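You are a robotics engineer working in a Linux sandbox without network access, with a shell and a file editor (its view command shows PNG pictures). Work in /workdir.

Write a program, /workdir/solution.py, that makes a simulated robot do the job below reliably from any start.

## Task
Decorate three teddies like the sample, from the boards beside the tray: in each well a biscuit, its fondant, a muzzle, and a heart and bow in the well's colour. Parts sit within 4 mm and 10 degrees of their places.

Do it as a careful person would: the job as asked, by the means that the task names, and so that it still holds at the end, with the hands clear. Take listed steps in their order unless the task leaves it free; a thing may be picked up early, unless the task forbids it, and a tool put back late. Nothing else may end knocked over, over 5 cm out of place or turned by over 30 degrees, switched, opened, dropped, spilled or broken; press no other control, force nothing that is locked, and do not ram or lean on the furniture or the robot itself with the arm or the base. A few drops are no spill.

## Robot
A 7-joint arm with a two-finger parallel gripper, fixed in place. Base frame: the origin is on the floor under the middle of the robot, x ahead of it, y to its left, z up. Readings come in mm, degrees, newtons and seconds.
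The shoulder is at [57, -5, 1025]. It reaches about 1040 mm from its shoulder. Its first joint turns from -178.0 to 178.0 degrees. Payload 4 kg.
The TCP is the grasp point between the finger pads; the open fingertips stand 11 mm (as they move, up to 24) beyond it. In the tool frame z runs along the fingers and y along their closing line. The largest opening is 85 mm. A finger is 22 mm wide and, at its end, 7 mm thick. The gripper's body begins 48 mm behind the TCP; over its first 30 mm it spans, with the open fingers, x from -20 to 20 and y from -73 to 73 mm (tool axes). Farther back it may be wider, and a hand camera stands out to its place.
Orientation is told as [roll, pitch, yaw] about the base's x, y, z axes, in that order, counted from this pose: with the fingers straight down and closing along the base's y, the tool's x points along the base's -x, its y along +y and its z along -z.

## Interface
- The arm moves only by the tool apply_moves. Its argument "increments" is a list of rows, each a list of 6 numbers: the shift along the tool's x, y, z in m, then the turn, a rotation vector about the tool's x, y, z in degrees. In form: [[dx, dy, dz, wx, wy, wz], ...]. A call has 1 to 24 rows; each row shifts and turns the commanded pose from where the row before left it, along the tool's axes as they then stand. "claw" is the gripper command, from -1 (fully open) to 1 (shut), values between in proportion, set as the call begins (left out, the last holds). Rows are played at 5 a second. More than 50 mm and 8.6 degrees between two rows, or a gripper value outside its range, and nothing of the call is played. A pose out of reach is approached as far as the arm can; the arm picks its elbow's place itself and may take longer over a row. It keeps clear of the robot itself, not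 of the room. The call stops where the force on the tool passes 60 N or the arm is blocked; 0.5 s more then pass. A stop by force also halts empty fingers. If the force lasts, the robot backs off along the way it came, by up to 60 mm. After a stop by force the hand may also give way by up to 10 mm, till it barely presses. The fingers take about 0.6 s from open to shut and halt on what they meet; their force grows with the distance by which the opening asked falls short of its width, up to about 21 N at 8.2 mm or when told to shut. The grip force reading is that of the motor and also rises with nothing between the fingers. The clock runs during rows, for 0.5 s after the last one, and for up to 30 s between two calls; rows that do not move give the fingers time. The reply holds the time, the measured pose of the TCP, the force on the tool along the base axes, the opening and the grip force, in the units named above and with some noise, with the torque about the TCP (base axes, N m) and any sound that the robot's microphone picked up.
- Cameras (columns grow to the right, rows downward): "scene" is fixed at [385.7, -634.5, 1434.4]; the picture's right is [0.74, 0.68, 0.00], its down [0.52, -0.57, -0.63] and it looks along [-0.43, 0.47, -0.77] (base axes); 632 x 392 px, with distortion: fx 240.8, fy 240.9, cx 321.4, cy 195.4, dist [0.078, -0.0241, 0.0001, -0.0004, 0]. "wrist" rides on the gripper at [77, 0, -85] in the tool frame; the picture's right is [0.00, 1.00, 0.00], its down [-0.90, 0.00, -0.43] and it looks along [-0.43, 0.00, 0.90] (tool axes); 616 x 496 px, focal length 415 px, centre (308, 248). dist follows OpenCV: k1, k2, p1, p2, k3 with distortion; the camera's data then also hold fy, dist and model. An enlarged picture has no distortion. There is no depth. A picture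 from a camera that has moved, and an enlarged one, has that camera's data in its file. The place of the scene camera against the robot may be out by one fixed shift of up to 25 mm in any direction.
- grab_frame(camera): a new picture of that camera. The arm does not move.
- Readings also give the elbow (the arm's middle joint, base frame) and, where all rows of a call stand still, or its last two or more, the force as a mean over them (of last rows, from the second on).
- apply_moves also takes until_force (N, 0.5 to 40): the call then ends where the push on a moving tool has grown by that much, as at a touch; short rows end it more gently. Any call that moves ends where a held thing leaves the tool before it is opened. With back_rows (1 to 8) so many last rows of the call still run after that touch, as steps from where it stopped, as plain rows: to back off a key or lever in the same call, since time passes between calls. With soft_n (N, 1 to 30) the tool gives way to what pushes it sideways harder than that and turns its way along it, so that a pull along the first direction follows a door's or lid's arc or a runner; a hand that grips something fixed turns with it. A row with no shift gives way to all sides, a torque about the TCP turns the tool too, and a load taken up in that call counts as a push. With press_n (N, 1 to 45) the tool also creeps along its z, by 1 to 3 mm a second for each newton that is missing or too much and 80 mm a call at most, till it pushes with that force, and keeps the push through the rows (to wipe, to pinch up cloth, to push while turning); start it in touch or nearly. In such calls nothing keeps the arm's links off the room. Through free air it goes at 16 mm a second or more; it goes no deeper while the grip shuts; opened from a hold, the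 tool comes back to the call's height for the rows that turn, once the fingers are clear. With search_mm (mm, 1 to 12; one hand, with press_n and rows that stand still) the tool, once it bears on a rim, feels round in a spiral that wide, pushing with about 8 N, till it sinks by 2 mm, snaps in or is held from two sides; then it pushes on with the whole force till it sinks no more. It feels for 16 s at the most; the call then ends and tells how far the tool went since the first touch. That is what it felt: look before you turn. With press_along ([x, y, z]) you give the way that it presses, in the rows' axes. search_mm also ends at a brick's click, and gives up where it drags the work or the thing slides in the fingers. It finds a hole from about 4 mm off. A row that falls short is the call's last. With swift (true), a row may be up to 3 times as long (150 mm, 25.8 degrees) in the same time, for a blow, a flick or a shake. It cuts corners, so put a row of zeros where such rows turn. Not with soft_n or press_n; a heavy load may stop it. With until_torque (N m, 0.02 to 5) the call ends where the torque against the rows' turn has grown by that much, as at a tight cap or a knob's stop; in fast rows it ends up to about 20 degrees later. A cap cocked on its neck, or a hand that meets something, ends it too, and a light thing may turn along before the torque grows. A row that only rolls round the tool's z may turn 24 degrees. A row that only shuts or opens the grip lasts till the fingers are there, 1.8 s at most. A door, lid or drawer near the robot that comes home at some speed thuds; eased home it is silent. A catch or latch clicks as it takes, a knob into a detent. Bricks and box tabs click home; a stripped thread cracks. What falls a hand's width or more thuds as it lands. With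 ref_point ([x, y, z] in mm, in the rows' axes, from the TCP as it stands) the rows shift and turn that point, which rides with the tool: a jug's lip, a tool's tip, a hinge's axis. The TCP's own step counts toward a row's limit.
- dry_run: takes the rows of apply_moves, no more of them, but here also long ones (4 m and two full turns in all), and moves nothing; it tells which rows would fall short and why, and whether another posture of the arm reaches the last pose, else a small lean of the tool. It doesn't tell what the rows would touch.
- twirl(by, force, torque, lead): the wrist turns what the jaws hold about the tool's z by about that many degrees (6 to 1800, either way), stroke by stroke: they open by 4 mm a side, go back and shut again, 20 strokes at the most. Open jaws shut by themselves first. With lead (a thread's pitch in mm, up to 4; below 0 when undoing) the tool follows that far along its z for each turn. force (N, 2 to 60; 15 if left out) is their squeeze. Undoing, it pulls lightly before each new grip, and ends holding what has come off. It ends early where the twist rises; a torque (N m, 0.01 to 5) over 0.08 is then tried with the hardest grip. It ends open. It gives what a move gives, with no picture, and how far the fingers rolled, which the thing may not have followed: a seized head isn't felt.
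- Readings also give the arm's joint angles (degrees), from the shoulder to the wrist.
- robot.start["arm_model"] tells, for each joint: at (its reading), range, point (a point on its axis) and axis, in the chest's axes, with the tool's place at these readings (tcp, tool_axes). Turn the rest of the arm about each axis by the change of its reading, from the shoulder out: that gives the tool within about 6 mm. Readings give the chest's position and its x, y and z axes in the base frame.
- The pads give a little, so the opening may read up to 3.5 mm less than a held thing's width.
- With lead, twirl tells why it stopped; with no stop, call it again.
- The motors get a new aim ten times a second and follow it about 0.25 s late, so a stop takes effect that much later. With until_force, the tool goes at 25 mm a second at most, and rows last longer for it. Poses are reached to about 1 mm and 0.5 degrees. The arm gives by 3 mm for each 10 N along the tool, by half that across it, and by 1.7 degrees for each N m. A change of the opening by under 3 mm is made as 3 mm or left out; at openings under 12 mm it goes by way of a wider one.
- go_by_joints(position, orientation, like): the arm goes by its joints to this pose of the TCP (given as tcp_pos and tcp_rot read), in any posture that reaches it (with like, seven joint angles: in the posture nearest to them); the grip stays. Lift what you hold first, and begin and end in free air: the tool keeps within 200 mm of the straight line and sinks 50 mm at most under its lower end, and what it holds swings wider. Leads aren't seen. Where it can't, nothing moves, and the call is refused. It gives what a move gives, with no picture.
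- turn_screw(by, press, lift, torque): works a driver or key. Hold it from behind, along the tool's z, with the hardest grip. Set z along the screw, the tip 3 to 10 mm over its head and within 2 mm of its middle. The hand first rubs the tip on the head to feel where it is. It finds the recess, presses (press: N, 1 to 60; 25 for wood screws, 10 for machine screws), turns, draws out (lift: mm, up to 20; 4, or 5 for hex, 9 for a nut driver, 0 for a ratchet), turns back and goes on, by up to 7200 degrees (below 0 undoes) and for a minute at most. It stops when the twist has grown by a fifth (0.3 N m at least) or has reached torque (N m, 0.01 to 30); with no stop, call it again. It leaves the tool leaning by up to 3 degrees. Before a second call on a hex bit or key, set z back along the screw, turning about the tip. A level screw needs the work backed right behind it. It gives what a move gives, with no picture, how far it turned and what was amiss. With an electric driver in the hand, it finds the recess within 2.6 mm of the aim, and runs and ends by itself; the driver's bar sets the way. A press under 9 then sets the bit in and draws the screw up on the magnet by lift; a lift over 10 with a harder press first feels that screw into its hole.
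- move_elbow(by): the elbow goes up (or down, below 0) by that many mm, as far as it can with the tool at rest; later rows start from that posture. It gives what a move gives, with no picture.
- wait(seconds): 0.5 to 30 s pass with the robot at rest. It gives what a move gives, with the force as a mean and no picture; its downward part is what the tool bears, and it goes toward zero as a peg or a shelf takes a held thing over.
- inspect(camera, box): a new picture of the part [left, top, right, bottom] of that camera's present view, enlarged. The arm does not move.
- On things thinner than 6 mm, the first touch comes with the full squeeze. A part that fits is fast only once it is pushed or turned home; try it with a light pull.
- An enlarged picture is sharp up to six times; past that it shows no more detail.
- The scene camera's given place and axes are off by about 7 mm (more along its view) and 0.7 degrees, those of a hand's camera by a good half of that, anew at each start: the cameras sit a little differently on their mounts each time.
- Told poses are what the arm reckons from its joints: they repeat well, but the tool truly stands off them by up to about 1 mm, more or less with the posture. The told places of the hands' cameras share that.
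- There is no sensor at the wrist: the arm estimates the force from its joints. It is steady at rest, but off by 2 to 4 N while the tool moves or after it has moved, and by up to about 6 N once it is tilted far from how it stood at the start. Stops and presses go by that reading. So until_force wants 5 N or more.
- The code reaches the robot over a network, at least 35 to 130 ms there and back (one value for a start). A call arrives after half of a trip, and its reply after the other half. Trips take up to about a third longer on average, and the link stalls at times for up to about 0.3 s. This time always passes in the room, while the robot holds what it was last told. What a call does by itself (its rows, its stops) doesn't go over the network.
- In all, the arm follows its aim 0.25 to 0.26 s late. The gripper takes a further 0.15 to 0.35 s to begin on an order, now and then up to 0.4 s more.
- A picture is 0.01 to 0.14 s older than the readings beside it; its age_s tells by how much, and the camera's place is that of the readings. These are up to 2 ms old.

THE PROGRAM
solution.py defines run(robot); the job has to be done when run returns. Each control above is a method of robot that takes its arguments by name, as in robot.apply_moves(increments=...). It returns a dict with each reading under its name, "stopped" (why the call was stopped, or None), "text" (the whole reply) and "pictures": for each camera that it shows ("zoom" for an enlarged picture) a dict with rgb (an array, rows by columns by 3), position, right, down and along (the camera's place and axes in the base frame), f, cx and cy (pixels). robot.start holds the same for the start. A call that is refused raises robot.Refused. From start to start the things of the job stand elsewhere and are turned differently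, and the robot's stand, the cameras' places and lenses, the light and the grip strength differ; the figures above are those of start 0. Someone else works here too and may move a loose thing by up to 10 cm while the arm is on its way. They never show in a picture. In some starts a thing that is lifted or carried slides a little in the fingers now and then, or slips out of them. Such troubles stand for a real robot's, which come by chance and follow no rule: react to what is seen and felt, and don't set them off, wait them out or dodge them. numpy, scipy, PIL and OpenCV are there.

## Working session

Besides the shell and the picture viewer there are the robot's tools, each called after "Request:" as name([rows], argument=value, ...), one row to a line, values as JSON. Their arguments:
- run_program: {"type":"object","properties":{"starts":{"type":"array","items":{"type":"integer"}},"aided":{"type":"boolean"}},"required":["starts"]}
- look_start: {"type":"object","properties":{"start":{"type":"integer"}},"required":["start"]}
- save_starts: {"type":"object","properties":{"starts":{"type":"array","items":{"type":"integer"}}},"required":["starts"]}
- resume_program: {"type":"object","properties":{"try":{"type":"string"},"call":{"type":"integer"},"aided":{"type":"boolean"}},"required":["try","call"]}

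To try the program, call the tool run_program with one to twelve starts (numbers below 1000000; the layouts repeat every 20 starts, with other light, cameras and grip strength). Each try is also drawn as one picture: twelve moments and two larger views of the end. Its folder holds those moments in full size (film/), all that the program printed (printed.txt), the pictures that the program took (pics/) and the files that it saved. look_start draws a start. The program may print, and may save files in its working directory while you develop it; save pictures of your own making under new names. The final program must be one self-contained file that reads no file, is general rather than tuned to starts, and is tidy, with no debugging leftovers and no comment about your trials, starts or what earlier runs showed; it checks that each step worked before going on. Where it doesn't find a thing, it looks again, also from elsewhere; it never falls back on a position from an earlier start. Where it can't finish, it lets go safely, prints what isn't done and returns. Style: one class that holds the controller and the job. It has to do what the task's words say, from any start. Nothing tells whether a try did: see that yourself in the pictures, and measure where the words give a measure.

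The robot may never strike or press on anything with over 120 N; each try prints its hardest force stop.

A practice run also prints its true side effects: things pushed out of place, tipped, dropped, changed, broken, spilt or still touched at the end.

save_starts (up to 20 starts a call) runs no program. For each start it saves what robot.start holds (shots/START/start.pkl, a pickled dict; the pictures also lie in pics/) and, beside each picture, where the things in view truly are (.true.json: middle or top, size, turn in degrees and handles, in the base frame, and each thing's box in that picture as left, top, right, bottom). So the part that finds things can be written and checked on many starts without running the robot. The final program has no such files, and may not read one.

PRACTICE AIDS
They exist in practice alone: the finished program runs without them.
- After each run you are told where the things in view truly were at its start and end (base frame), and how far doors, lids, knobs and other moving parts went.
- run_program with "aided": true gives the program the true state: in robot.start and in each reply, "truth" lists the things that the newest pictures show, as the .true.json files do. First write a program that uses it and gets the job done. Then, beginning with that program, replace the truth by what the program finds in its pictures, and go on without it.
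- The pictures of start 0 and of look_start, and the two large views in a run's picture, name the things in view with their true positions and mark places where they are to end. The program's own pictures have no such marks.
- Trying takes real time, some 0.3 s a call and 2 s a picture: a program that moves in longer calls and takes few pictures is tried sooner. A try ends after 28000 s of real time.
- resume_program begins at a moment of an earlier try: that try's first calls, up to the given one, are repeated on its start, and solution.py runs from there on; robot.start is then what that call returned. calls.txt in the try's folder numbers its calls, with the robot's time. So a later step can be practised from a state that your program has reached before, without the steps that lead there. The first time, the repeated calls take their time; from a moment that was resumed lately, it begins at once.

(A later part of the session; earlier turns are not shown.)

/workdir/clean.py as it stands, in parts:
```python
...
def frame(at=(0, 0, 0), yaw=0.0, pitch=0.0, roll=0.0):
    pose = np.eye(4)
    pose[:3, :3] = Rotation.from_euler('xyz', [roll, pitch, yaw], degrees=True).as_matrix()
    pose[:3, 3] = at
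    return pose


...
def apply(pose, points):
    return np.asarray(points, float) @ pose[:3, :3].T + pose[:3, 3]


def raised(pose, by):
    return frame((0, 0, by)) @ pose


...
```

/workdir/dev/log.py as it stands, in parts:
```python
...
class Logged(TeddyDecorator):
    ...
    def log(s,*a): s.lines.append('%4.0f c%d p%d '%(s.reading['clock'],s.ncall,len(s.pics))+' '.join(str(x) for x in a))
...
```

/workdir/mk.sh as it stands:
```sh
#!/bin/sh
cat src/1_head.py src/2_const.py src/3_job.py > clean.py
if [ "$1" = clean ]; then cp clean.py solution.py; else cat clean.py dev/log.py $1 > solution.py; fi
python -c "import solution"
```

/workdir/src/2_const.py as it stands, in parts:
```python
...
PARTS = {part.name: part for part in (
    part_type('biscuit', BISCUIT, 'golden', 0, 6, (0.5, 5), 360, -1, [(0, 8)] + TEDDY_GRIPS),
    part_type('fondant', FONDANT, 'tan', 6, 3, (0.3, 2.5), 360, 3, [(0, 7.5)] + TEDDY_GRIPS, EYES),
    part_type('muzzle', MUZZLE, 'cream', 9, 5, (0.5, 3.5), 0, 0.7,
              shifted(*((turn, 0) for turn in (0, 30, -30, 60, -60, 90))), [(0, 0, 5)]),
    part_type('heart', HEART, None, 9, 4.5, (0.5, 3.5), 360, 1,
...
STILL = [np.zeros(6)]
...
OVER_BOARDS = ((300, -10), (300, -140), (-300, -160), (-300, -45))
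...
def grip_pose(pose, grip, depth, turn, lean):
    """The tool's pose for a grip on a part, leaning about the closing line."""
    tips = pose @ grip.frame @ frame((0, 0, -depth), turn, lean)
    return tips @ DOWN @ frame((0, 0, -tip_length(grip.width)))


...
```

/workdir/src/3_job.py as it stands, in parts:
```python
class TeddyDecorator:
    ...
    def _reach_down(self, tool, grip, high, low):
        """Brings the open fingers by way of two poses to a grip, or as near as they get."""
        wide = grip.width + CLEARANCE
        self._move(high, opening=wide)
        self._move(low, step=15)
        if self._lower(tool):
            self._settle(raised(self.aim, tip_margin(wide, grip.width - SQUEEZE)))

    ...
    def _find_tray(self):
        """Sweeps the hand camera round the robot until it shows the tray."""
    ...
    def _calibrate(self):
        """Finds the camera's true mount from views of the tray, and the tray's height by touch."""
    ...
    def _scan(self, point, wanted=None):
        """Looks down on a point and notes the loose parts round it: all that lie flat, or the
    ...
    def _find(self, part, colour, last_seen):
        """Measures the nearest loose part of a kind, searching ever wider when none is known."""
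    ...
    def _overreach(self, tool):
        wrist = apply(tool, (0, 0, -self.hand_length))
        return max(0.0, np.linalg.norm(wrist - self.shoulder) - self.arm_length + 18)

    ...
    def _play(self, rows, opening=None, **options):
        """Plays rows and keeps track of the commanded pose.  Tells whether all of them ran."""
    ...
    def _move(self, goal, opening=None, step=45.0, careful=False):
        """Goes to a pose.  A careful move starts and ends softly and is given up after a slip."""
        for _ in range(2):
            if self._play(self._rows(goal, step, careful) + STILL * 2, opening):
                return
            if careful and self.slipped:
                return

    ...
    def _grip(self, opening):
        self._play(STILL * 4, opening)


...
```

```bash
cd /workdir && sed -n 102,111p runs/028_start117/calls.txt; sed -n 160,167p runs/028_start117/calls.txt; cat dev/x5.py | head -60; cat dev/x4.py | head -50
```

```text
102 161.5 s grab_frame
103 163.1 s apply_moves
104 163.2 s grab_frame
105 165.0 s apply_moves
106 166.3 s apply_moves
107 167.9 s apply_moves
108 169.6 s apply_moves
109 171.0 s apply_moves
110 176.1 s apply_moves
111 176.2 s grab_frame
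160 247.2 s apply_moves
161 247.2 s grab_frame
162 248.9 s apply_moves
163 250.2 s apply_moves
164 251.8 s apply_moves
165 253.5 s apply_moves
166 254.9 s apply_moves
167 260.2 s apply_moves
class X(Logged):
    def true_pose(s,part,near,lim=70):
        c=[t for t in s.truth if t['name']==TN[part.name] and np.linalg.norm(np.array(t['centre'][:2])-near[:2,3])<lim]
        return min(c,key=lambda t:np.linalg.norm(np.array(t['centre'][:2])-near[:2,3])) if c else None
    def run(s):
        s._find_tray(); s._calibrate()
        s._scan(apply(s.tray,(-300,-100,0)))
        stage=s.tray@frame((0,-90,TABLE_HEIGHT),90)
        part,colour=PARTS['muzzle'],'cream'
        pose=s._find(part,colour,None); grip=part.grips[0]; tilt=0; n=0
        for k in range(16):
            held=s._pick(1,part,pose,[])
            if not held: print('pickfail'); break
            g,hold=held
            tool=stage@np.linalg.inv(hold)
            s._move(s._at_carry_height(tool,part,g,hold),step=25,careful=True)
            tool=raised(tool,max(0.3,s._rise_needed(s._relief(-5),tool,g.width)+0.5))
            s._move(raised(tool,6),step=10); s._lower(tool); s._grip(g.width+8); s._move(raised(s.aim,15))
            a,b,h,o=((66,-55,2,14),(68,-62,15,14),(66,-55,2,3),(68,-68,30,14))[n%4]; n+=tilt>150
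            def hand(lean,h=0,x=0): return stage@frame((0,x,h+11*abs(np.sin(np.radians(lean)))))@grip_pose(np.eye(4),grip,0,-90,lean)
            def corner(lean,h=0): return hand(lean,h,np.sign(lean)*(11*np.cos(np.radians(lean))+1.5))
            s._move(corner(a,15),opening=grip.width+8); s._move(corner(a,6),step=10); out='t%d %s'%(tilt,(a,b,h,o))
            if s._lower(corner(a,0.3)): out+=' T'; s._settle(raised(s.aim,0.5))
            s.cur=(part,stage,grip); s._grip(grip.width-SQUEEZE); s.slipped=False
            s._move(raised(s.aim,25),step=10)
            s._move(hand(b,h+18),step=15,careful=True); s._move(hand(b,h+5),step=10)
            if s._lower(hand(b,h)): out+=' T'
            s.tag='held'; s._look(); t=s.true_pose(part,stage)
            out+=' held%d'%s._holding()+(' t%d z%d'%(t['tilt'],t['foot_top_z'][0]-750) if t else ' ?')
            at=apply(np.linalg.inv(stage),t['centre']) if t else np.zeros(3)
            s._grip(grip.width+o); s._move(raised(s.aim,40))
            s.tag=f'{part.name} {colour} find'
            for st in list(s._stands(part,stage@frame(yaw=-90)))+[s._overhead(stage[:3,3],200),s._overhead(s.tray[:3,3],290)]:
                s._look(st,50); t=s.true_pose(part,stage)
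                if t: break
            if not t: print(out,'gone'); break
            d=apply(np.linalg.inv(stage),t['centre'])-at; tilt=t['tilt']
            print(out,'-> t%d(%d,%d)'%(t['tilt'],d[0],d[1]))
            guess=frame((*t['centre'][:2],stage[2,3]),t['yaw'])
            pose=turned_like(part,guess,yaw_of(stage))
            if 30<tilt<150:
                for st in s._stands(part,guess): s._look(st,50)
    def score(s): pass
Logged=X
class X(Logged):
    def true_pose(s,part,near):
        c=[t for t in s.truth if t['name']==TN[part.name]]
        t=min(c,key=lambda t:np.linalg.norm(np.array(t['centre'][:2])-near[:2,3]))
        return t
    def zoom(s,view,c,t,name):
        u=s._project(view,c); b=[int(u[0]-62),int(u[1]-50),int(u[0]+62),int(u[1]+50)]
        try: z=s.robot.inspect(camera='wrist',box=b)['pictures']['zoom']
        except Exception as e: return
        s.zooms.append(dict(name=name,t=t,pic={**z,'rgb':cv2.imencode('.png',z['rgb'])[1]},n=len(s.pics)))
    def run(s):
        s.zooms=[]
        s._find_tray(); s._calibrate(); s._survey()
        stage=s.tray@frame((0,-105,TABLE_HEIGHT),90)
        for part,colour in ((PARTS['muzzle'],'cream'),(PARTS['heart'],'purple'),(PARTS['bow'],'green')):
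            pose=s._find(part,colour,None); out=''; grip=part.grips[0]
            for k in range(7):
                held=s._pick(1,part,pose,[])
                if not held: out+=' pickfail'; break
                g,hold=held
                tool=stage@np.linalg.inv(hold)
                s._move(s._at_carry_height(tool,part,g,hold),step=25,careful=True)
                tool=raised(tool,max(0.3,s._rise_needed(s._relief(-5),tool,g.width)+0.5))
                s._move(raised(tool,6),step=10); s._lower(tool); s._grip(g.width+8); s._move(raised(s.aim,15))
                a,b=((66,-55),(-50,70))[k%2]
                def hand(lean,h=0,x=0): return stage@frame((0,x,h+11*abs(np.sin(np.radians(lean)))))@grip_pose(np.eye(4),grip,0,-90,lean)
                def corner(lean,h=0):
                    # lowest corner under the contact
                    return hand(lean,h,np.sign(lean)*(11*np.cos(np.radians(lean))+(1.5 if lean>0 else -0.5)))
                s._move(corner(a,15),opening=grip.width+8); s._move(corner(a,6),step=10)
                if s._lower(corner(a,0.3)): out+=' T'; s._settle(raised(s.aim,0.5))
                s.cur=(part,stage,grip); s._grip(grip.width-SQUEEZE); s.slipped=False
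                s._move(raised(s.aim,25),step=10)
                out+=' |%d w%.1f'%(a,s.reading['width'])
                s._move(hand(b,20),step=15,careful=True); s._move(hand(b,7),step=10)
                if s._lower(hand(b,2)): out+=' T'
                out+=' held' if s._holding() else ' LOST'
                s._grip(grip.width+14); s._move(raised(s.aim,40))
                s.tag=f'{part.name} {colour} find'
                v=s._look(s._stands(part,stage@frame(yaw=-90))[0],50); t=s.true_pose(part,stage)
                d=apply(np.linalg.inv(stage),t['centre'])
                out+=' t%d(%d,%d)'%(t['tilt'],d[0],d[1])
                guess=frame((*t['centre'][:2],stage[2,3]),t['yaw'])
                for j,st in enumerate(list(s._stands(part,guess))+[frame(guess[:3,3]+(0,0,22),yaw_of(s.tray)-90,-35)@DOWN@frame((0,0,-24))]):
                    v=s._look(st,50)
                    if k<3: s.zoom(v,np.array(t['centre']),t,j)
                pose=s._measure(part,colour,guess) if part.name!='muzzle' else turned_like(part,guess,yaw_of(stage))
                if pose is None or 30<t['tilt']<150: out+=' nomeasure'; pose=guess
            print(part.name,out)
            held=s._pick(1,part,pose,[])
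```

```bash
cd /workdir && cat > solution.py <<'EOF'
def run(robot):
    print(robot.start['text'][:600])
    r=robot.apply_moves(increments=[[0]*6]*4, claw=1-2*35.6/85)
    print(r['text'][:900])
    r=robot.wait(seconds=0.5); print(r['width'],r['gripper_force'])
EOF
```

```text
(no output)
```

Request:
resume_program(try="028_start117", call=126)

```text
start 117: the program ran to its end; ended at 199 s after 2 calls; force stops 0; side effects: td fondant1 broken; picture: runs/029_start117/film.png
truly, at the start (base frame, mm): teddy tray middle [480.0, 474.0, 754.0], turned -48.0 degrees; bare teddy biscuit middle [229.0, 755.0, 765.0], turned -48.0 degrees; fondant teddy cover middle [649.0, 315.0, 764.0], turned -38.0 degrees; sugar muzzle middle [212.0, 629.0, 764.0], turned -48.0 degrees; tummy heart middle [711.0, 163.0, 764.0], turned -38.0 degrees; sugar bow middle [598.0, 213.0, 765.0], turned -38.0 degrees; bare teddy biscuit middle [284.0, 694.0, 765.0], turned -48.0 degrees; fondant teddy cover middle [714.0, 264.0, 764.0], turned -38.0 degrees; sugar muzzle middle [242.0, 596.0, 764.0], turned -48.0 degrees; tummy heart middle [584.0, 261.0, 764.0], turned -38.0 degrees; bare teddy biscuit middle [339.0, 634.0, 765.0], turned -48.0 degrees; fondant teddy cover middle [778.0, 214.0, 764.0], turned -38.0 degrees; sugar muzzle middle [273.0, 562.0, 764.0], turned -48.0 degrees; tummy heart middle [647.0, 212.0, 764.0], turned -38.0 degrees; sugar bow middle [724.0, 114.0, 764.0], turned -38.0 degrees; drying board middle [682.0, 223.0, 756.0], turned -38.0 degrees
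truly, at the end (base frame, mm): teddy tray middle [481.0, 475.0, 754.0], turned -48.0 degrees; bare teddy biscuit middle [426.0, 542.0, 758.0], turned -49.0 degrees; fondant teddy cover middle [426.0, 543.0, 763.0], turned -49.0 degrees; sugar muzzle middle [212.0, 629.0, 764.0], turned -48.0 degrees; bare teddy biscuit middle [484.0, 478.0, 758.0], turned -48.0 degrees; fondant teddy cover middle [713.0, 265.0, 764.0], turned -38.0 degrees; sugar muzzle middle [242.0, 596.0, 764.0], turned -48.0 degrees; bare teddy biscuit middle [542.0, 414.0, 758.0], turned -48.0 degrees; fondant teddy cover middle [778.0, 214.0, 764.0], turned -38.0 degrees; sugar muzzle middle [273.0, 562.0, 764.0], turned -48.0 degrees; drying board middle [682.0, 223.0, 756.0], turned -38.0 degrees; kitchen scale middle [879.0, 359.0, 759.0], turned -45.0 degrees; rolling pin middle [678.0, 522.0, 763.0], turned 170.0 degrees; pink gift box lid middle [980.0, 196.0, 787.0], turned to -0.0 degrees (shut 0.0, open 125.0); gift box middle [983.0, 198.0, 768.0], turned -45.0 degrees; dusting brush middle [1017.0, 428.0, 755.0], turned -41.0 degrees
truly, parts that move: pink gift box lid turns from 0 (shut) to 125 (open) degrees: -0 at the start, -0 to -0 on the way, -0 at the end
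clock: 195.1
tcp_pos: [716.5, 270.1, 781.3]
tcp_rot: [-0.1, 3.0, -127.7]
ft_force: [-1.0, -0.3, -0.4]
ft_torque: [0.0, 0.16, 0.02]
width: 48.0
gripper_force: 0.1
joint angles: [17.4, 70.3, -16.1, 35.7, 14.2, 72.7, 25.7]
elbow: [439.1, 113.0, 1168.8]
joints allow a turn about the tool's z of: [210.0, -160.0]
chest position: [-0.0, 0.0, 1024.8]
chest axes: [[1.0, 0.0, 0.0], [0.0, 1.0, 0.0], [0.0, 0.0, 1.0]]
clock: 197.6
tcp_pos: [716.5, 270.0, 781.6]
tcp_rot: [-0.1, 3.0, -127.7]
ft_force: [-1.1, -0.3, -0.4]
mean force: [-1.11, -0.31, -0.25]
ft_torque: [0.01, 0.16, 0.01]
width: 35.2
gripper_force: 0.1
joint angles: [17.4, 70.2, -16.1, 35.8, 14.2, 72.7, 25.7]
elbow: [439.1, 113.0, 1168.8]
joints allow a turn about the tool's z of: [210.0, -160.0]
chest position: [-0.0, 0.0, 1024.8]
chest axes: [[1.0, 0.0, 0.0], [0.0, 1.0, 0.0], [0.0, 0.0, 1.0]]
stopped in row 4: the held thing left the tool; the commanded pose is now the measured one
35.2 0.1
```

```bash
cd /workdir && cat > solution.py <<'EOF'
def run(robot):
    r=robot.wait(seconds=0.5); t=r['clock']
    r=robot.apply_moves(increments=[[0]*6]*4, claw=1-2*35.6/85)
    print(r['clock']-t,r['width'],r['gripper_force'],r['stopped'])
EOF
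```

```text
(no output)
```

Request:
resume_program(try="028_start117", call=126)

```text
start 117: the program ran to its end; ended at 198 s after 2 calls; force stops 0; side effects: td fondant1 is still touched; picture: runs/030_start117/film.png
truly, at the start (base frame, mm): teddy tray middle [480.0, 474.0, 754.0], turned -48.0 degrees; bare teddy biscuit middle [229.0, 755.0, 765.0], turned -48.0 degrees; fondant teddy cover middle [649.0, 315.0, 764.0], turned -38.0 degrees; sugar muzzle middle [212.0, 629.0, 764.0], turned -48.0 degrees; tummy heart middle [711.0, 163.0, 764.0], turned -38.0 degrees; sugar bow middle [598.0, 213.0, 765.0], turned -38.0 degrees; bare teddy biscuit middle [284.0, 694.0, 765.0], turned -48.0 degrees; fondant teddy cover middle [714.0, 264.0, 764.0], turned -38.0 degrees; sugar muzzle middle [242.0, 596.0, 764.0], turned -48.0 degrees; tummy heart middle [584.0, 261.0, 764.0], turned -38.0 degrees; bare teddy biscuit middle [339.0, 634.0, 765.0], turned -48.0 degrees; fondant teddy cover middle [778.0, 214.0, 764.0], turned -38.0 degrees; sugar muzzle middle [273.0, 562.0, 764.0], turned -48.0 degrees; tummy heart middle [647.0, 212.0, 764.0], turned -38.0 degrees; sugar bow middle [724.0, 114.0, 764.0], turned -38.0 degrees; drying board middle [682.0, 223.0, 756.0], turned -38.0 degrees
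truly, at the end (base frame, mm): teddy tray middle [481.0, 475.0, 754.0], turned -48.0 degrees; bare teddy biscuit middle [426.0, 542.0, 758.0], turned -49.0 degrees; fondant teddy cover middle [426.0, 543.0, 763.0], turned -49.0 degrees; sugar muzzle middle [212.0, 629.0, 764.0], turned -48.0 degrees; bare teddy biscuit middle [484.0, 478.0, 758.0], turned -48.0 degrees; fondant teddy cover middle [713.0, 265.0, 764.0], turned -38.0 degrees; sugar muzzle middle [242.0, 596.0, 764.0], turned -48.0 degrees; bare teddy biscuit middle [542.0, 414.0, 758.0], turned -48.0 degrees; fondant teddy cover middle [778.0, 214.0, 764.0], turned -38.0 degrees; sugar muzzle middle [273.0, 562.0, 764.0], turned -48.0 degrees; drying board middle [682.0, 223.0, 756.0], turned -38.0 degrees; kitchen scale middle [879.0, 359.0, 759.0], turned -45.0 degrees; rolling pin middle [678.0, 522.0, 763.0], turned 170.0 degrees; pink gift box lid middle [980.0, 196.0, 787.0], turned to -0.0 degrees (shut 0.0, open 125.0); gift box middle [983.0, 198.0, 768.0], turned -45.0 degrees; dusting brush middle [1017.0, 428.0, 755.0], turned -41.0 degrees
truly, parts that move: pink gift box lid turns from 0 (shut) to 125 (open) degrees: -0 at the start, -0 to -0 on the way, -0 at the end
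2.3000000000000114 37.2 7.9 None
```

```bash
cd /workdir && cat > dev/x7.py <<'EOF'
SETS=[(8,4.8),(8,6.0),(4,4.8)]
class X(Logged):
    def run(s):
        s._find_tray(); s._calibrate()
        for st in OVER_BOARDS: s._scan(apply(s.tray,(*st,0)))
        part=PARTS['fondant']; grip=part.grips[0]
        for clear,squeeze in SETS:
            seen=s._find(part,'tan',None)
            if seen is None: break
            tool=grip_pose(seen.pose,grip,part.depth,-90,0)
            if s._overreach(tool)>0: tool=min((grip_pose(seen.pose,grip,part.depth,-90,l) for l in sorted(range(-30,31,3),key=abs)),key=s._overreach)
            s.cur=(part,seen.pose,grip)
            s._reach_down(tool,grip,tool@frame((0,0,-25)),tool@frame((0,0,-9)))
            W=[];F=[]
            for k in range(100):
                s._play(STILL*4,grip.width+clear); s._play(STILL*4,grip.width-squeeze); r=s.reading
                W.append(r['width']); F.append(r['gripper_force'])
                if r['stopped'] or F[-1]<1.5: break
            s.log(clear,squeeze,W,F)
            print((clear,squeeze),'n',len(W),'w',W[0],W[len(W)//2],W[-2:],'F',np.percentile(F,[0,50,100]))
            s._grip(grip.width+8); s._move(raised(s.aim,40))
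    def score(s): pass
Logged=X
EOF
./mk.sh dev/x7.py
```

```text
(no output)
```

Request:
run_program(starts=[117,105,107])

```text
start 117: the program ran to its end; ended at 133 s after 77 calls; force stops 0; side effects: td fondant0 broken; td fondant1 broken; td fondant2 broken; picture: runs/031_start117/film.png
truly, at the start (base frame, mm): teddy tray middle [480.0, 474.0, 754.0], turned -48.0 degrees; bare teddy biscuit middle [229.0, 755.0, 765.0], turned -48.0 degrees; fondant teddy cover middle [649.0, 315.0, 764.0], turned -38.0 degrees; sugar muzzle middle [212.0, 629.0, 764.0], turned -48.0 degrees; tummy heart middle [711.0, 163.0, 764.0], turned -38.0 degrees; sugar bow middle [598.0, 213.0, 765.0], turned -38.0 degrees; bare teddy biscuit middle [284.0, 694.0, 765.0], turned -48.0 degrees; fondant teddy cover middle [714.0, 264.0, 764.0], turned -38.0 degrees; sugar muzzle middle [242.0, 596.0, 764.0], turned -48.0 degrees; tummy heart middle [584.0, 261.0, 764.0], turned -38.0 degrees; bare teddy biscuit middle [339.0, 634.0, 765.0], turned -48.0 degrees; fondant teddy cover middle [778.0, 214.0, 764.0], turned -38.0 degrees; sugar muzzle middle [273.0, 562.0, 764.0], turned -48.0 degrees; tummy heart middle [647.0, 212.0, 764.0], turned -38.0 degrees; sugar bow middle [724.0, 114.0, 764.0], turned -38.0 degrees; drying board middle [682.0, 223.0, 756.0], turned -38.0 degrees
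truly, at the end (base frame, mm): teddy tray middle [480.0, 474.0, 754.0], turned -48.0 degrees; bare teddy biscuit middle [229.0, 755.0, 765.0], turned -48.0 degrees; fondant teddy cover middle [649.0, 316.0, 764.0], turned -38.0 degrees; sugar muzzle middle [212.0, 629.0, 764.0], turned -48.0 degrees; tummy heart middle [711.0, 163.0, 764.0], turned -38.0 degrees; bare teddy biscuit middle [284.0, 694.0, 765.0], turned -48.0 degrees; fondant teddy cover middle [713.0, 265.0, 764.0], turned -38.0 degrees; sugar muzzle middle [242.0, 596.0, 764.0], turned -48.0 degrees; bare teddy biscuit middle [339.0, 634.0, 765.0], turned -48.0 degrees; fondant teddy cover middle [778.0, 215.0, 764.0], turned -38.0 degrees; sugar muzzle middle [273.0, 562.0, 764.0], turned -48.0 degrees; kitchen scale tare button middle [857.0, 259.0, 769.0], slid to -0.0 (shut 0.0, open 2.0); drying board middle [682.0, 223.0, 756.0], turned -38.0 degrees; kitchen scale middle [879.0, 359.0, 759.0], turned -45.0 degrees; pink gift box lid middle [980.0, 196.0, 787.0], turned to -0.0 degrees (shut 0.0, open 125.0); gift box middle [983.0, 198.0, 768.0], turned -45.0 degrees
truly, parts that move: pink gift box lid turns from 0 (shut) to 125 (open) degrees: -0 at the start, -0 to -0 on the way, -0 at the end; kitchen scale tare button slides from 0 (shut) to 2 (open) mm: -0 at the start, -0 to -0 on the way, -0 at the end
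(8, 4.8) n 3 w 37.6 36.0 [36.0, 36.0] F [0.3 1.9 7.5]
(8, 6.0) n 1 w 44.4 44.4 [44.4] F [0. 0. 0.]
(4, 4.8) n 4 w 37.6 37.6 [37.6, 35.6] F [0.1 8.  8.6]
cpu 19 pics 18 notes 2 slips 2

start 105: the program ran to its end; ended at 1217 s after 662 calls; force stops 0; side effects: none; picture: runs/031_start105/film.png
truly, at the start (base frame, mm): teddy tray middle [536.0, 327.0, 754.0], turned -48.0 degrees; bare teddy biscuit middle [299.0, 609.0, 765.0], turned -49.0 degrees; fondant teddy cover middle [700.0, 188.0, 764.0], turned -37.0 degrees; sugar muzzle middle [279.0, 484.0, 764.0], turned -49.0 degrees; tummy heart middle [764.0, 38.0, 764.0], turned -37.0 degrees; sugar bow middle [650.0, 86.0, 765.0], turned -37.0 degrees; bare teddy biscuit middle [353.0, 547.0, 765.0], turned -49.0 degrees; fondant teddy cover middle [766.0, 139.0, 764.0], turned -37.0 degrees; sugar muzzle middle [309.0, 450.0, 764.0], turned -49.0 degrees; tummy heart middle [636.0, 134.0, 764.0], turned -37.0 degrees; sugar bow middle [714.0, 38.0, 765.0], turned -37.0 degrees; bare teddy biscuit middle [406.0, 485.0, 765.0], turned -49.0 degrees; fondant teddy cover middle [831.0, 90.0, 764.0], turned -37.0 degrees; sugar muzzle middle [338.0, 416.0, 764.0], turned -49.0 degrees; tummy heart middle [700.0, 86.0, 764.0], turned -37.0 degrees; sugar bow middle [778.0, -10.0, 764.0], turned -37.0 degrees
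truly, at the end (base frame, mm): teddy tray middle [536.0, 327.0, 754.0], turned -48.0 degrees; bare teddy biscuit middle [299.0, 609.0, 765.0], turned -49.0 degrees; fondant teddy cover middle [690.0, 179.0, 764.0], turned -45.0 degrees; sugar muzzle middle [279.0, 484.0, 764.0], turned -49.0 degrees; tummy heart middle [765.0, 38.0, 764.0], turned -37.0 degrees; bare teddy biscuit middle [353.0, 547.0, 765.0], turned -49.0 degrees; fondant teddy cover middle [758.0, 126.0, 764.0], turned -30.0 degrees; sugar muzzle middle [309.0, 450.0, 764.0], turned -49.0 degrees; bare teddy biscuit middle [406.0, 485.0, 765.0], turned -49.0 degrees; fondant teddy cover middle [827.0, 88.0, 764.0], turned -37.0 degrees; sugar muzzle middle [338.0, 416.0, 764.0], turned -49.0 degrees; drying board middle [735.0, 98.0, 756.0], turned -37.0 degrees; kitchen scale tare button middle [928.0, 117.0, 769.0], slid to -0.0 (shut 0.0, open 2.0); kitchen scale middle [950.0, 217.0, 759.0], turned -45.0 degrees; pink gift box lid middle [1051.0, 54.0, 787.0], turned to -0.0 degrees (shut 0.0, open 125.0); gift box middle [1054.0, 57.0, 768.0], turned -45.0 degrees
truly, parts that move: pink gift box lid turns from 0 (shut) to 125 (open) degrees: -0 at the start, -0 to -0 on the way, -0 at the end; kitchen scale tare button slides from 0 (shut) to 2 (open) mm: -0 at the start, -0 to -0 on the way, -0 at the end
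(8, 4.8) n 100 w 38.0 40.0 [39.6, 40.0] F [ 6.7 11.9 14.6]
(8, 6.0) n 100 w 37.6 39.2 [38.8, 38.8] F [ 8.8 13.1 15.5]
(4, 4.8) n 100 w 38.0 38.0 [38.8, 38.8] F [5.2 6.4 8.4]
cpu 21 pics 18 notes 0 slips 0

start 107: the program ran to its end; ended at 1207 s after 656 calls; force stops 0; side effects: none; picture: runs/031_start107/film.png
truly, at the start (base frame, mm): teddy tray middle [525.0, 380.0, 754.0], turned -44.0 degrees; bare teddy biscuit middle [270.0, 639.0, 765.0], turned -49.0 degrees; fondant teddy cover middle [675.0, 214.0, 764.0], turned -39.0 degrees; tummy heart middle [735.0, 61.0, 764.0], turned -39.0 degrees; sugar bow middle [623.0, 113.0, 765.0], turned -39.0 degrees; bare teddy biscuit middle [324.0, 577.0, 765.0], turned -49.0 degrees; fondant teddy cover middle [739.0, 163.0, 764.0], turned -39.0 degrees; tummy heart middle [610.0, 161.0, 764.0], turned -39.0 degrees; sugar bow middle [685.0, 63.0, 765.0], turned -39.0 degrees; bare teddy biscuit middle [378.0, 515.0, 765.0], turned -49.0 degrees; fondant teddy cover middle [803.0, 111.0, 764.0], turned -39.0 degrees; tummy heart middle [672.0, 111.0, 764.0], turned -39.0 degrees; sugar bow middle [748.0, 13.0, 764.0], turned -39.0 degrees; drying board middle [707.0, 122.0, 756.0], turned -39.0 degrees
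truly, at the end (base frame, mm): teddy tray middle [525.0, 380.0, 754.0], turned -44.0 degrees; bare teddy biscuit middle [270.0, 639.0, 765.0], turned -49.0 degrees; fondant teddy cover middle [665.0, 206.0, 764.0], turned -46.0 degrees; tummy heart middle [736.0, 61.0, 764.0], turned -39.0 degrees; sugar bow middle [623.0, 113.0, 765.0], turned -39.0 degrees; bare teddy biscuit middle [324.0, 577.0, 765.0], turned -49.0 degrees; fondant teddy cover middle [729.0, 155.0, 764.0], turned -46.0 degrees; tummy heart middle [611.0, 161.0, 764.0], turned -39.0 degrees; sugar bow middle [686.0, 63.0, 765.0], turned -39.0 degrees; bare teddy biscuit middle [378.0, 515.0, 765.0], turned -49.0 degrees; fondant teddy cover middle [799.0, 108.0, 764.0], turned -41.0 degrees; tummy heart middle [673.0, 111.0, 764.0], turned -39.0 degrees; sugar bow middle [748.0, 13.0, 764.0], turned -39.0 degrees; kitchen scale tare button middle [892.0, 153.0, 769.0], slid to -0.0 (shut 0.0, open 2.0); drying board middle [708.0, 122.0, 756.0], turned -39.0 degrees; kitchen scale middle [914.0, 253.0, 759.0], turned -45.0 degrees
truly, parts that move: kitchen scale tare button slides from 0 (shut) to 2 (open) mm: -0 at the start, -0 to -0 on the way, -0 at the end
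(8, 4.8) n 100 w 38.0 39.5 [39.5, 39.5] F [ 6.9 11.9 13.5]
(8, 6.0) n 100 w 37.5 39.2 [39.2, 39.2] F [ 8.6 13.4 15.4]
(4, 4.8) n 100 w 38.0 38.8 [39.5, 39.5] F [ 5.7  9.4 11.3]
cpu 21 pics 18 notes 0 slips 0
```

```bash
cd /workdir && for r in runs/0{1[5-9],2[0-8]}_start*; do [ -f $r/log.txt ] && echo $r $(grep -h "grip ask 37.6" $r/log.txt | head -2 | awk '{printf "%s/%s ",$8,$10}') "|" $(grep -h "grip ask 35.5" $r/log.txt | head -9| awk '{printf "%s/%s ",$8,$10}') "|" $(grep -h "grip ask 14.3" $r/log.txt | head -2| awk '{printf "%s/%s ",$8,$10}') "|" $(grep -h "grip ask 9.2" $r/log.txt | head -2| awk '{printf "%s/%s ",$8,$10}'); done; cat runs/031_start105/log.txt | tail -8 | cut -c1-900
```

```text
runs/015_start1 | | |
runs/015_start3 | | |
runs/015_start4 | | |
runs/015_start5 | | |
runs/015_start6 | | |
runs/015_start7 | | |
runs/015_start8 | | |
runs/015_start9 | | |
runs/016_start6 | 37.9/8.8 37.9/8.3 37.9/7.6 37.6/8.2 37.6/8.2 37.6/8.3 37.6/7.8 37.6/8.6 37.6/8.6 | 18.0/13.2 18.0/13.1 |
runs/016_start7 | 37.5/11.0 37.5/10.7 38.1/7.1 37.5/8.1 37.5/9.2 37.5/8.9 37.5/8.3 37.5/9.3 37.5/8.5 | 17.7/17.5 17.7/15.9 |
runs/016_start9 | 38.0/9.2 38.4/9.8 38.4/9.5 38.0/11.1 38.8/11.0 38.8/12.2 38.4/14.4 38.8/12.5 38.0/7.4 | 17.2/14.7 17.2/12.5 |
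runs/017_start13 42.3/13.5 42.8/13.1 | 38.4/7.3 38.4/9.1 38.4/9.0 38.4/8.6 | 18.0/11.6 18.0/11.1 |
runs/017_start9 42.4/25.9 42.4/21.8 | 35.6/0.9 38.0/11.5 38.0/11.4 38.4/9.4 | 17.6/14.0 17.2/14.9 |
runs/018_start100 42.3/16.1 | 38.4/8.0 38.1/7.6 38.1/7.7 | 17.9/10.5 17.9/13.0 |
runs/018_start101 42.4/10.0 42.4/9.7 | 38.4/5.1 38.0/5.7 38.4/6.1 | 17.9/8.0 17.9/8.0 |
runs/018_start102 41.4/21.9 41.4/19.6 | 38.0/11.3 38.0/12.7 38.0/10.5 | 17.5/18.1 17.1/13.4 |
runs/018_start103 42.2/14.2 42.2/13.8 | 38.0/7.2 38.0/8.2 38.0/6.2 | 17.9/10.4 17.9/9.9 |
runs/018_start104 41.9/12.3 41.9/12.9 | 38.1/6.7 38.1/6.1 38.1/6.1 | 18.0/9.7 18.0/9.4 |
runs/018_start105 | | |
runs/018_start106 42.1/19.2 42.9/20.3 | 37.5/8.1 37.5/7.5 37.5/7.1 | 17.3/10.4 17.6/14.3 |
runs/018_start107 | | |
runs/018_start108 42.0/13.2 42.0/12.4 | 38.0/6.1 38.0/6.6 | 18.0/10.2 18.0/9.7 |
runs/018_start109 42.5/9.9 42.5/10.1 | 38.3/5.9 38.9/6.4 38.9/7.0 | 18.0/7.7 18.0/7.5 |
runs/018_start110 41.1/18.3 41.1/15.6 | 37.7/9.5 37.7/7.7 37.7/7.5 | 17.8/15.8 18.1/16.2 |
runs/018_start111 41.4/15.8 41.4/19.0 | 37.7/8.2 37.7/7.2 38.1/6.4 | 18.1/12.9 18.1/12.9 |
runs/019_start107 | | |
runs/020_start102 | | |
runs/020_start105 | | 18.0/9.8 18.0/11.4 |
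runs/021_start101 | | |
runs/021_start110 | | | 13.3/15.2
runs/022_start105 42.0/12.1 41.6/12.4 | 38.0/7.3 38.0/6.7 | 18.0/11.9 18.0/10.2 |
runs/022_start107 42.0/11.4 42.0/12.3 | 38.5/6.3 38.5/7.9 38.0/6.0 | 18.0/9.1 18.0/9.6 |
runs/022_start108 42.4/12.9 42.0/12.8 | 38.4/6.1 38.0/6.7 | 18.0/10.7 18.0/10.8 |
runs/022_start112 41.5/18.1 41.5/21.4 | 37.7/8.2 37.7/10.3 37.7/10.0 | 17.3/12.8 17.7/12.7 |
runs/023_start102 | | 17.1/16.7 17.1/14.2 |
runs/023_start105 | | 18.0/11.6 18.0/10.2 |
runs/023_start112 | | 17.3/13.8 17.3/10.9 |
runs/024_start102 | | |
runs/024_start107 | | |
runs/024_start113 | | |
runs/025_start114 42.4/18.4 41.6/15.9 | 37.6/7.7 37.6/7.8 37.6/7.1 37.6/6.4 37.6/7.6 | 17.9/12.6 14.4/0.0 | 13.3/12.6
runs/025_start115 42.5/13.0 42.9/13.8 | 38.2/6.6 35.1/0.0 38.2/6.8 38.2/5.6 | 14.0/0.1 17.9/10.1 | 13.3/9.6 13.3/10.8
runs/025_start116 42.8/15.1 42.3/13.4 | 38.4/8.5 38.4/7.8 38.1/6.6 38.4/7.2 38.4/7.2 38.4/8.3 | 18.0/11.2 18.0/9.2 |
runs/025_start117 41.6/20.5 42.0/20.6 | 37.6/7.1 37.6/10.2 37.6/7.5 35.2/0.3 38.0/11.8 | 16.8/9.5 16.8/12.9 | 9.6/1.7 9.6/0.2
runs/025_start118 41.5/15.1 41.5/14.8 | 37.7/8.2 37.7/8.1 37.7/8.3 37.7/7.5 37.7/7.9 37.7/7.9 | 17.7/11.5 17.7/13.0 |
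runs/025_start119 41.6/20.7 42.0/20.9 | 37.4/8.5 37.4/7.8 37.4/10.5 37.4/10.6 37.1/9.8 | 17.5/15.7 17.5/15.1 |
runs/027_start114 42.4/19.2 42.0/18.4 | 38.0/7.4 38.4/10.9 38.0/8.2 37.6/6.6 37.6/8.1 37.6/6.4 | 17.6/13.8 17.6/12.5 | 12.7/15.3
runs/027_start117 41.6/21.0 41.6/19.9 | 37.6/6.8 37.6/8.7 37.6/8.8 35.6/0.3 35.2/0.3 37.6/7.6 37.6/8.1 38.0/8.4 37.6/7.9 | 17.2/13.3 16.8/12.8 | 12.0/16.9
runs/027_start120 42.1/15.8 41.7/15.9 | 37.8/7.9 37.8/6.9 37.4/7.6 34.3/0.0 37.1/3.3 | 17.6/12.0 17.6/11.7 | 13.3/12.5 13.3/12.1
runs/027_start121 42.4/23.8 42.4/24.1 | 38.4/11.8 38.4/9.7 38.4/12.2 38.0/13.4 | 17.9/15.8 17.9/17.1 | 13.3/16.3
runs/027_start122 42.1/11.1 42.1/11.1 | 38.3/7.6 38.1/6.6 38.1/8.0 38.1/7.2 38.1/5.5 38.3/5.8 36.7/3.3 38.3/8.0 38.1/5.8 | 18.1/9.2 14.0/0.4 |
runs/027_start123 42.3/20.7 42.0/20.0 | 37.6/9.5 37.6/9.7 37.6/7.9 38.1/6.9 38.1/8.7 | 18.0/15.7 16.8/6.1 |
runs/028_start117 41.2/20.6 41.6/20.4 | 37.6/7.2 39.6/0.1 37.6/7.5 37.6/8.0 38.0/10.5 35.2/0.3 35.2/0.0 35.2/0.2 37.6/9.1 | 17.2/13.1 17.2/14.6 | 12.0/16.6
runs/028_start122 42.9/11.9 42.9/11.6 | 38.3/6.4 38.3/8.0 35.6/0.1 38.1/6.6 | 18.1/8.9 18.1/9.7 | 12.7/9.3 13.2/9.4
runs/028_start124 41.3/16.1 41.3/18.7 | 37.7/9.9 37.7/8.3 36.0/0.1 35.3/0.2 37.7/10.9 | 17.5/13.7 17.3/14.4 | 12.0/17.0
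runs/028_start125 42.1/9.5 41.6/10.2 | 38.3/5.7 38.3/5.1 38.1/5.4 | 18.1/7.9 18.1/8.1 | 13.2/10.2
  72 c33 p14  measure fondant None (699.3 188.3 762.5 y-36.8 t0.0)   sh1.00
 452 c239 p14 8 4.8 [38.0, 38.4, 38.4, 38.4, 38.8, 38.8, 38.8, 39.2, 39.2, 39.2, 39.6, 39.2, 39.6, 39.6, 39.6, 40.0, 40.0, 39.6, 40.0, 39.6, 40.0, 39.6, 39.6, 39.6, 39.6, 39.6, 39.6, 39.6, 40.0, 40.0, 40.0, 40.0, 40.0, 39.6, 40.0, 40.0, 39.6, 40.0, 39.6, 40.0, 40.0, 40.0, 40.0, 40.0, 40.0, 39.6, 40.0, 39.6, 40.0, 39.6, 40.0, 40.0, 39.6, 39.6, 39.6, 39.6, 39.6, 39.6, 39.6, 40.0, 40.0, 40.0, 39.6, 40.0, 39.6, 40.0, 39.6, 39.6, 40.0, 39.6, 40.0, 39.6, 39.6, 40.0, 40.0, 40.0, 39.6, 40.0, 40.0, 39.6, 39.6, 40.0, 39.6, 39.6, 40.0, 39.6, 39.6, 40.0, 39.6, 39.6, 39.6, 39.6, 39.6, 40.0, 39.6, 40.0, 39.6, 40.0, 39.6, 40.0] [6.9, 6.8, 7.2, 7.8, 6.7, 9.9, 10.1, 8.9, 9.4, 10.0, 10.5, 9.7, 9.9, 10.8, 11.6, 11.2, 11.6, 14.3, 14.4, 13.7, 14.5, 13.9, 13.9, 14.0, 14.0, 14.2, 14.2, 13.3, 11.6, 11.9, 11.1, 11.5, 11.9, 13.9, 11.7, 11.7, 13.8, 11.6, 13.3, 12.0, 11.2, 11.6, 11.5, 11.7, 11.7, 13.6, 11.7, 13.6, 
 459 c245 p16   locate fondant (764.6 139.0 762.2 y-36.9 t0.0) m 1.00 dots 4
 459 c245 p16  measure fondant None (764.6 139.1 762.5 y-36.9 t0.0)   sh1.00
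 842 c450 p16 8 6.0 [37.6, 37.6, 37.6, 37.6, 37.6, 37.6, 37.6, 37.6, 37.6, 37.6, 37.6, 37.6, 37.6, 37.6, 37.6, 37.6, 37.6, 37.6, 37.6, 37.6, 37.6, 37.6, 37.6, 37.6, 37.6, 37.6, 37.6, 37.6, 37.6, 37.6, 37.6, 37.6, 37.6, 37.6, 37.6, 37.6, 38.0, 38.0, 38.4, 38.0, 38.4, 38.4, 38.4, 38.8, 39.2, 39.2, 39.2, 39.2, 39.2, 39.2, 39.2, 39.2, 39.2, 39.2, 39.2, 39.2, 39.2, 39.2, 38.8, 38.8, 38.8, 38.8, 38.8, 38.8, 38.8, 38.8, 38.8, 38.8, 38.8, 39.2, 39.2, 38.8, 39.2, 38.8, 38.8, 38.8, 38.8, 38.8, 38.8, 38.8, 39.2, 39.2, 38.8, 39.2, 39.2, 39.2, 38.8, 38.8, 38.8, 38.8, 38.8, 38.8, 38.8, 38.8, 38.8, 38.8, 38.8, 38.8, 38.8, 38.8] [9.6, 9.4, 9.4, 9.4, 9.4, 9.1, 9.3, 9.6, 9.4, 10.3, 10.0, 9.5, 9.5, 9.7, 9.7, 9.9, 10.1, 9.4, 9.8, 8.8, 9.7, 9.7, 9.8, 9.0, 9.0, 9.0, 9.6, 10.2, 10.0, 9.2, 9.3, 9.7, 9.6, 9.1, 9.1, 10.2, 10.0, 11.1, 9.4, 11.7, 11.4, 11.5, 10.8, 12.2, 12.9, 15.0, 13.7, 14.8, 15.5, 14.9, 14.9, 14.
 849 c456 p18   locate fondant (828.3 89.4 761.7 y-36.8 t0.0) m 1.00 dots 4
 849 c456 p18  measure fondant None (828.3 89.5 762.5 y-36.8 t0.0)   sh1.00
1214 c660 p18 4 4.8 [38.0, 38.0, 38.0, 38.0, 38.0, 38.0, 38.0, 38.0, 38.0, 38.0, 38.0, 38.0, 38.0, 38.0, 38.0, 38.0, 38.0, 38.0, 38.0, 38.0, 38.0, 38.0, 38.0, 38.0, 38.0, 38.0, 38.0, 38.0, 38.0, 38.0, 38.0, 38.0, 38.0, 38.0, 38.0, 38.0, 38.0, 38.0, 38.0, 38.0, 38.0, 38.0, 38.0, 38.0, 38.0, 38.0, 38.0, 38.0, 38.0, 38.0, 38.0, 38.0, 38.0, 38.0, 38.0, 38.0, 38.0, 38.0, 38.0, 38.0, 38.0, 38.0, 38.0, 38.0, 38.0, 38.0, 38.0, 38.0, 38.0, 38.0, 38.0, 38.0, 38.0, 38.0, 38.0, 38.0, 38.0, 38.0, 38.0, 38.0, 38.0, 38.4, 38.0, 38.0, 38.0, 38.4, 38.0, 38.4, 38.4, 38.4, 38.4, 38.4, 38.4, 38.4, 38.4, 38.4, 38.4, 38.8, 38.8, 38.8] [7.5, 6.4, 6.4, 6.5, 5.8, 6.2, 6.4, 6.7, 6.3, 6.0, 6.6, 6.2, 5.5, 6.4, 6.0, 5.9, 6.3, 7.2, 6.1, 5.7, 6.5, 6.2, 6.9, 6.2, 6.8, 6.3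, 6.4, 6.3, 6.4, 6.2, 6.4, 5.7, 5.6, 6.3, 7.1, 6.3, 6.7, 8.2, 6.3, 6.5, 6.3, 6.7, 5.9, 5.9, 6.6, 6.2, 6.3, 6.3, 6.2, 6.4, 6.2, 6.5, 5.8, 6.4, 6.4, 6.2
```

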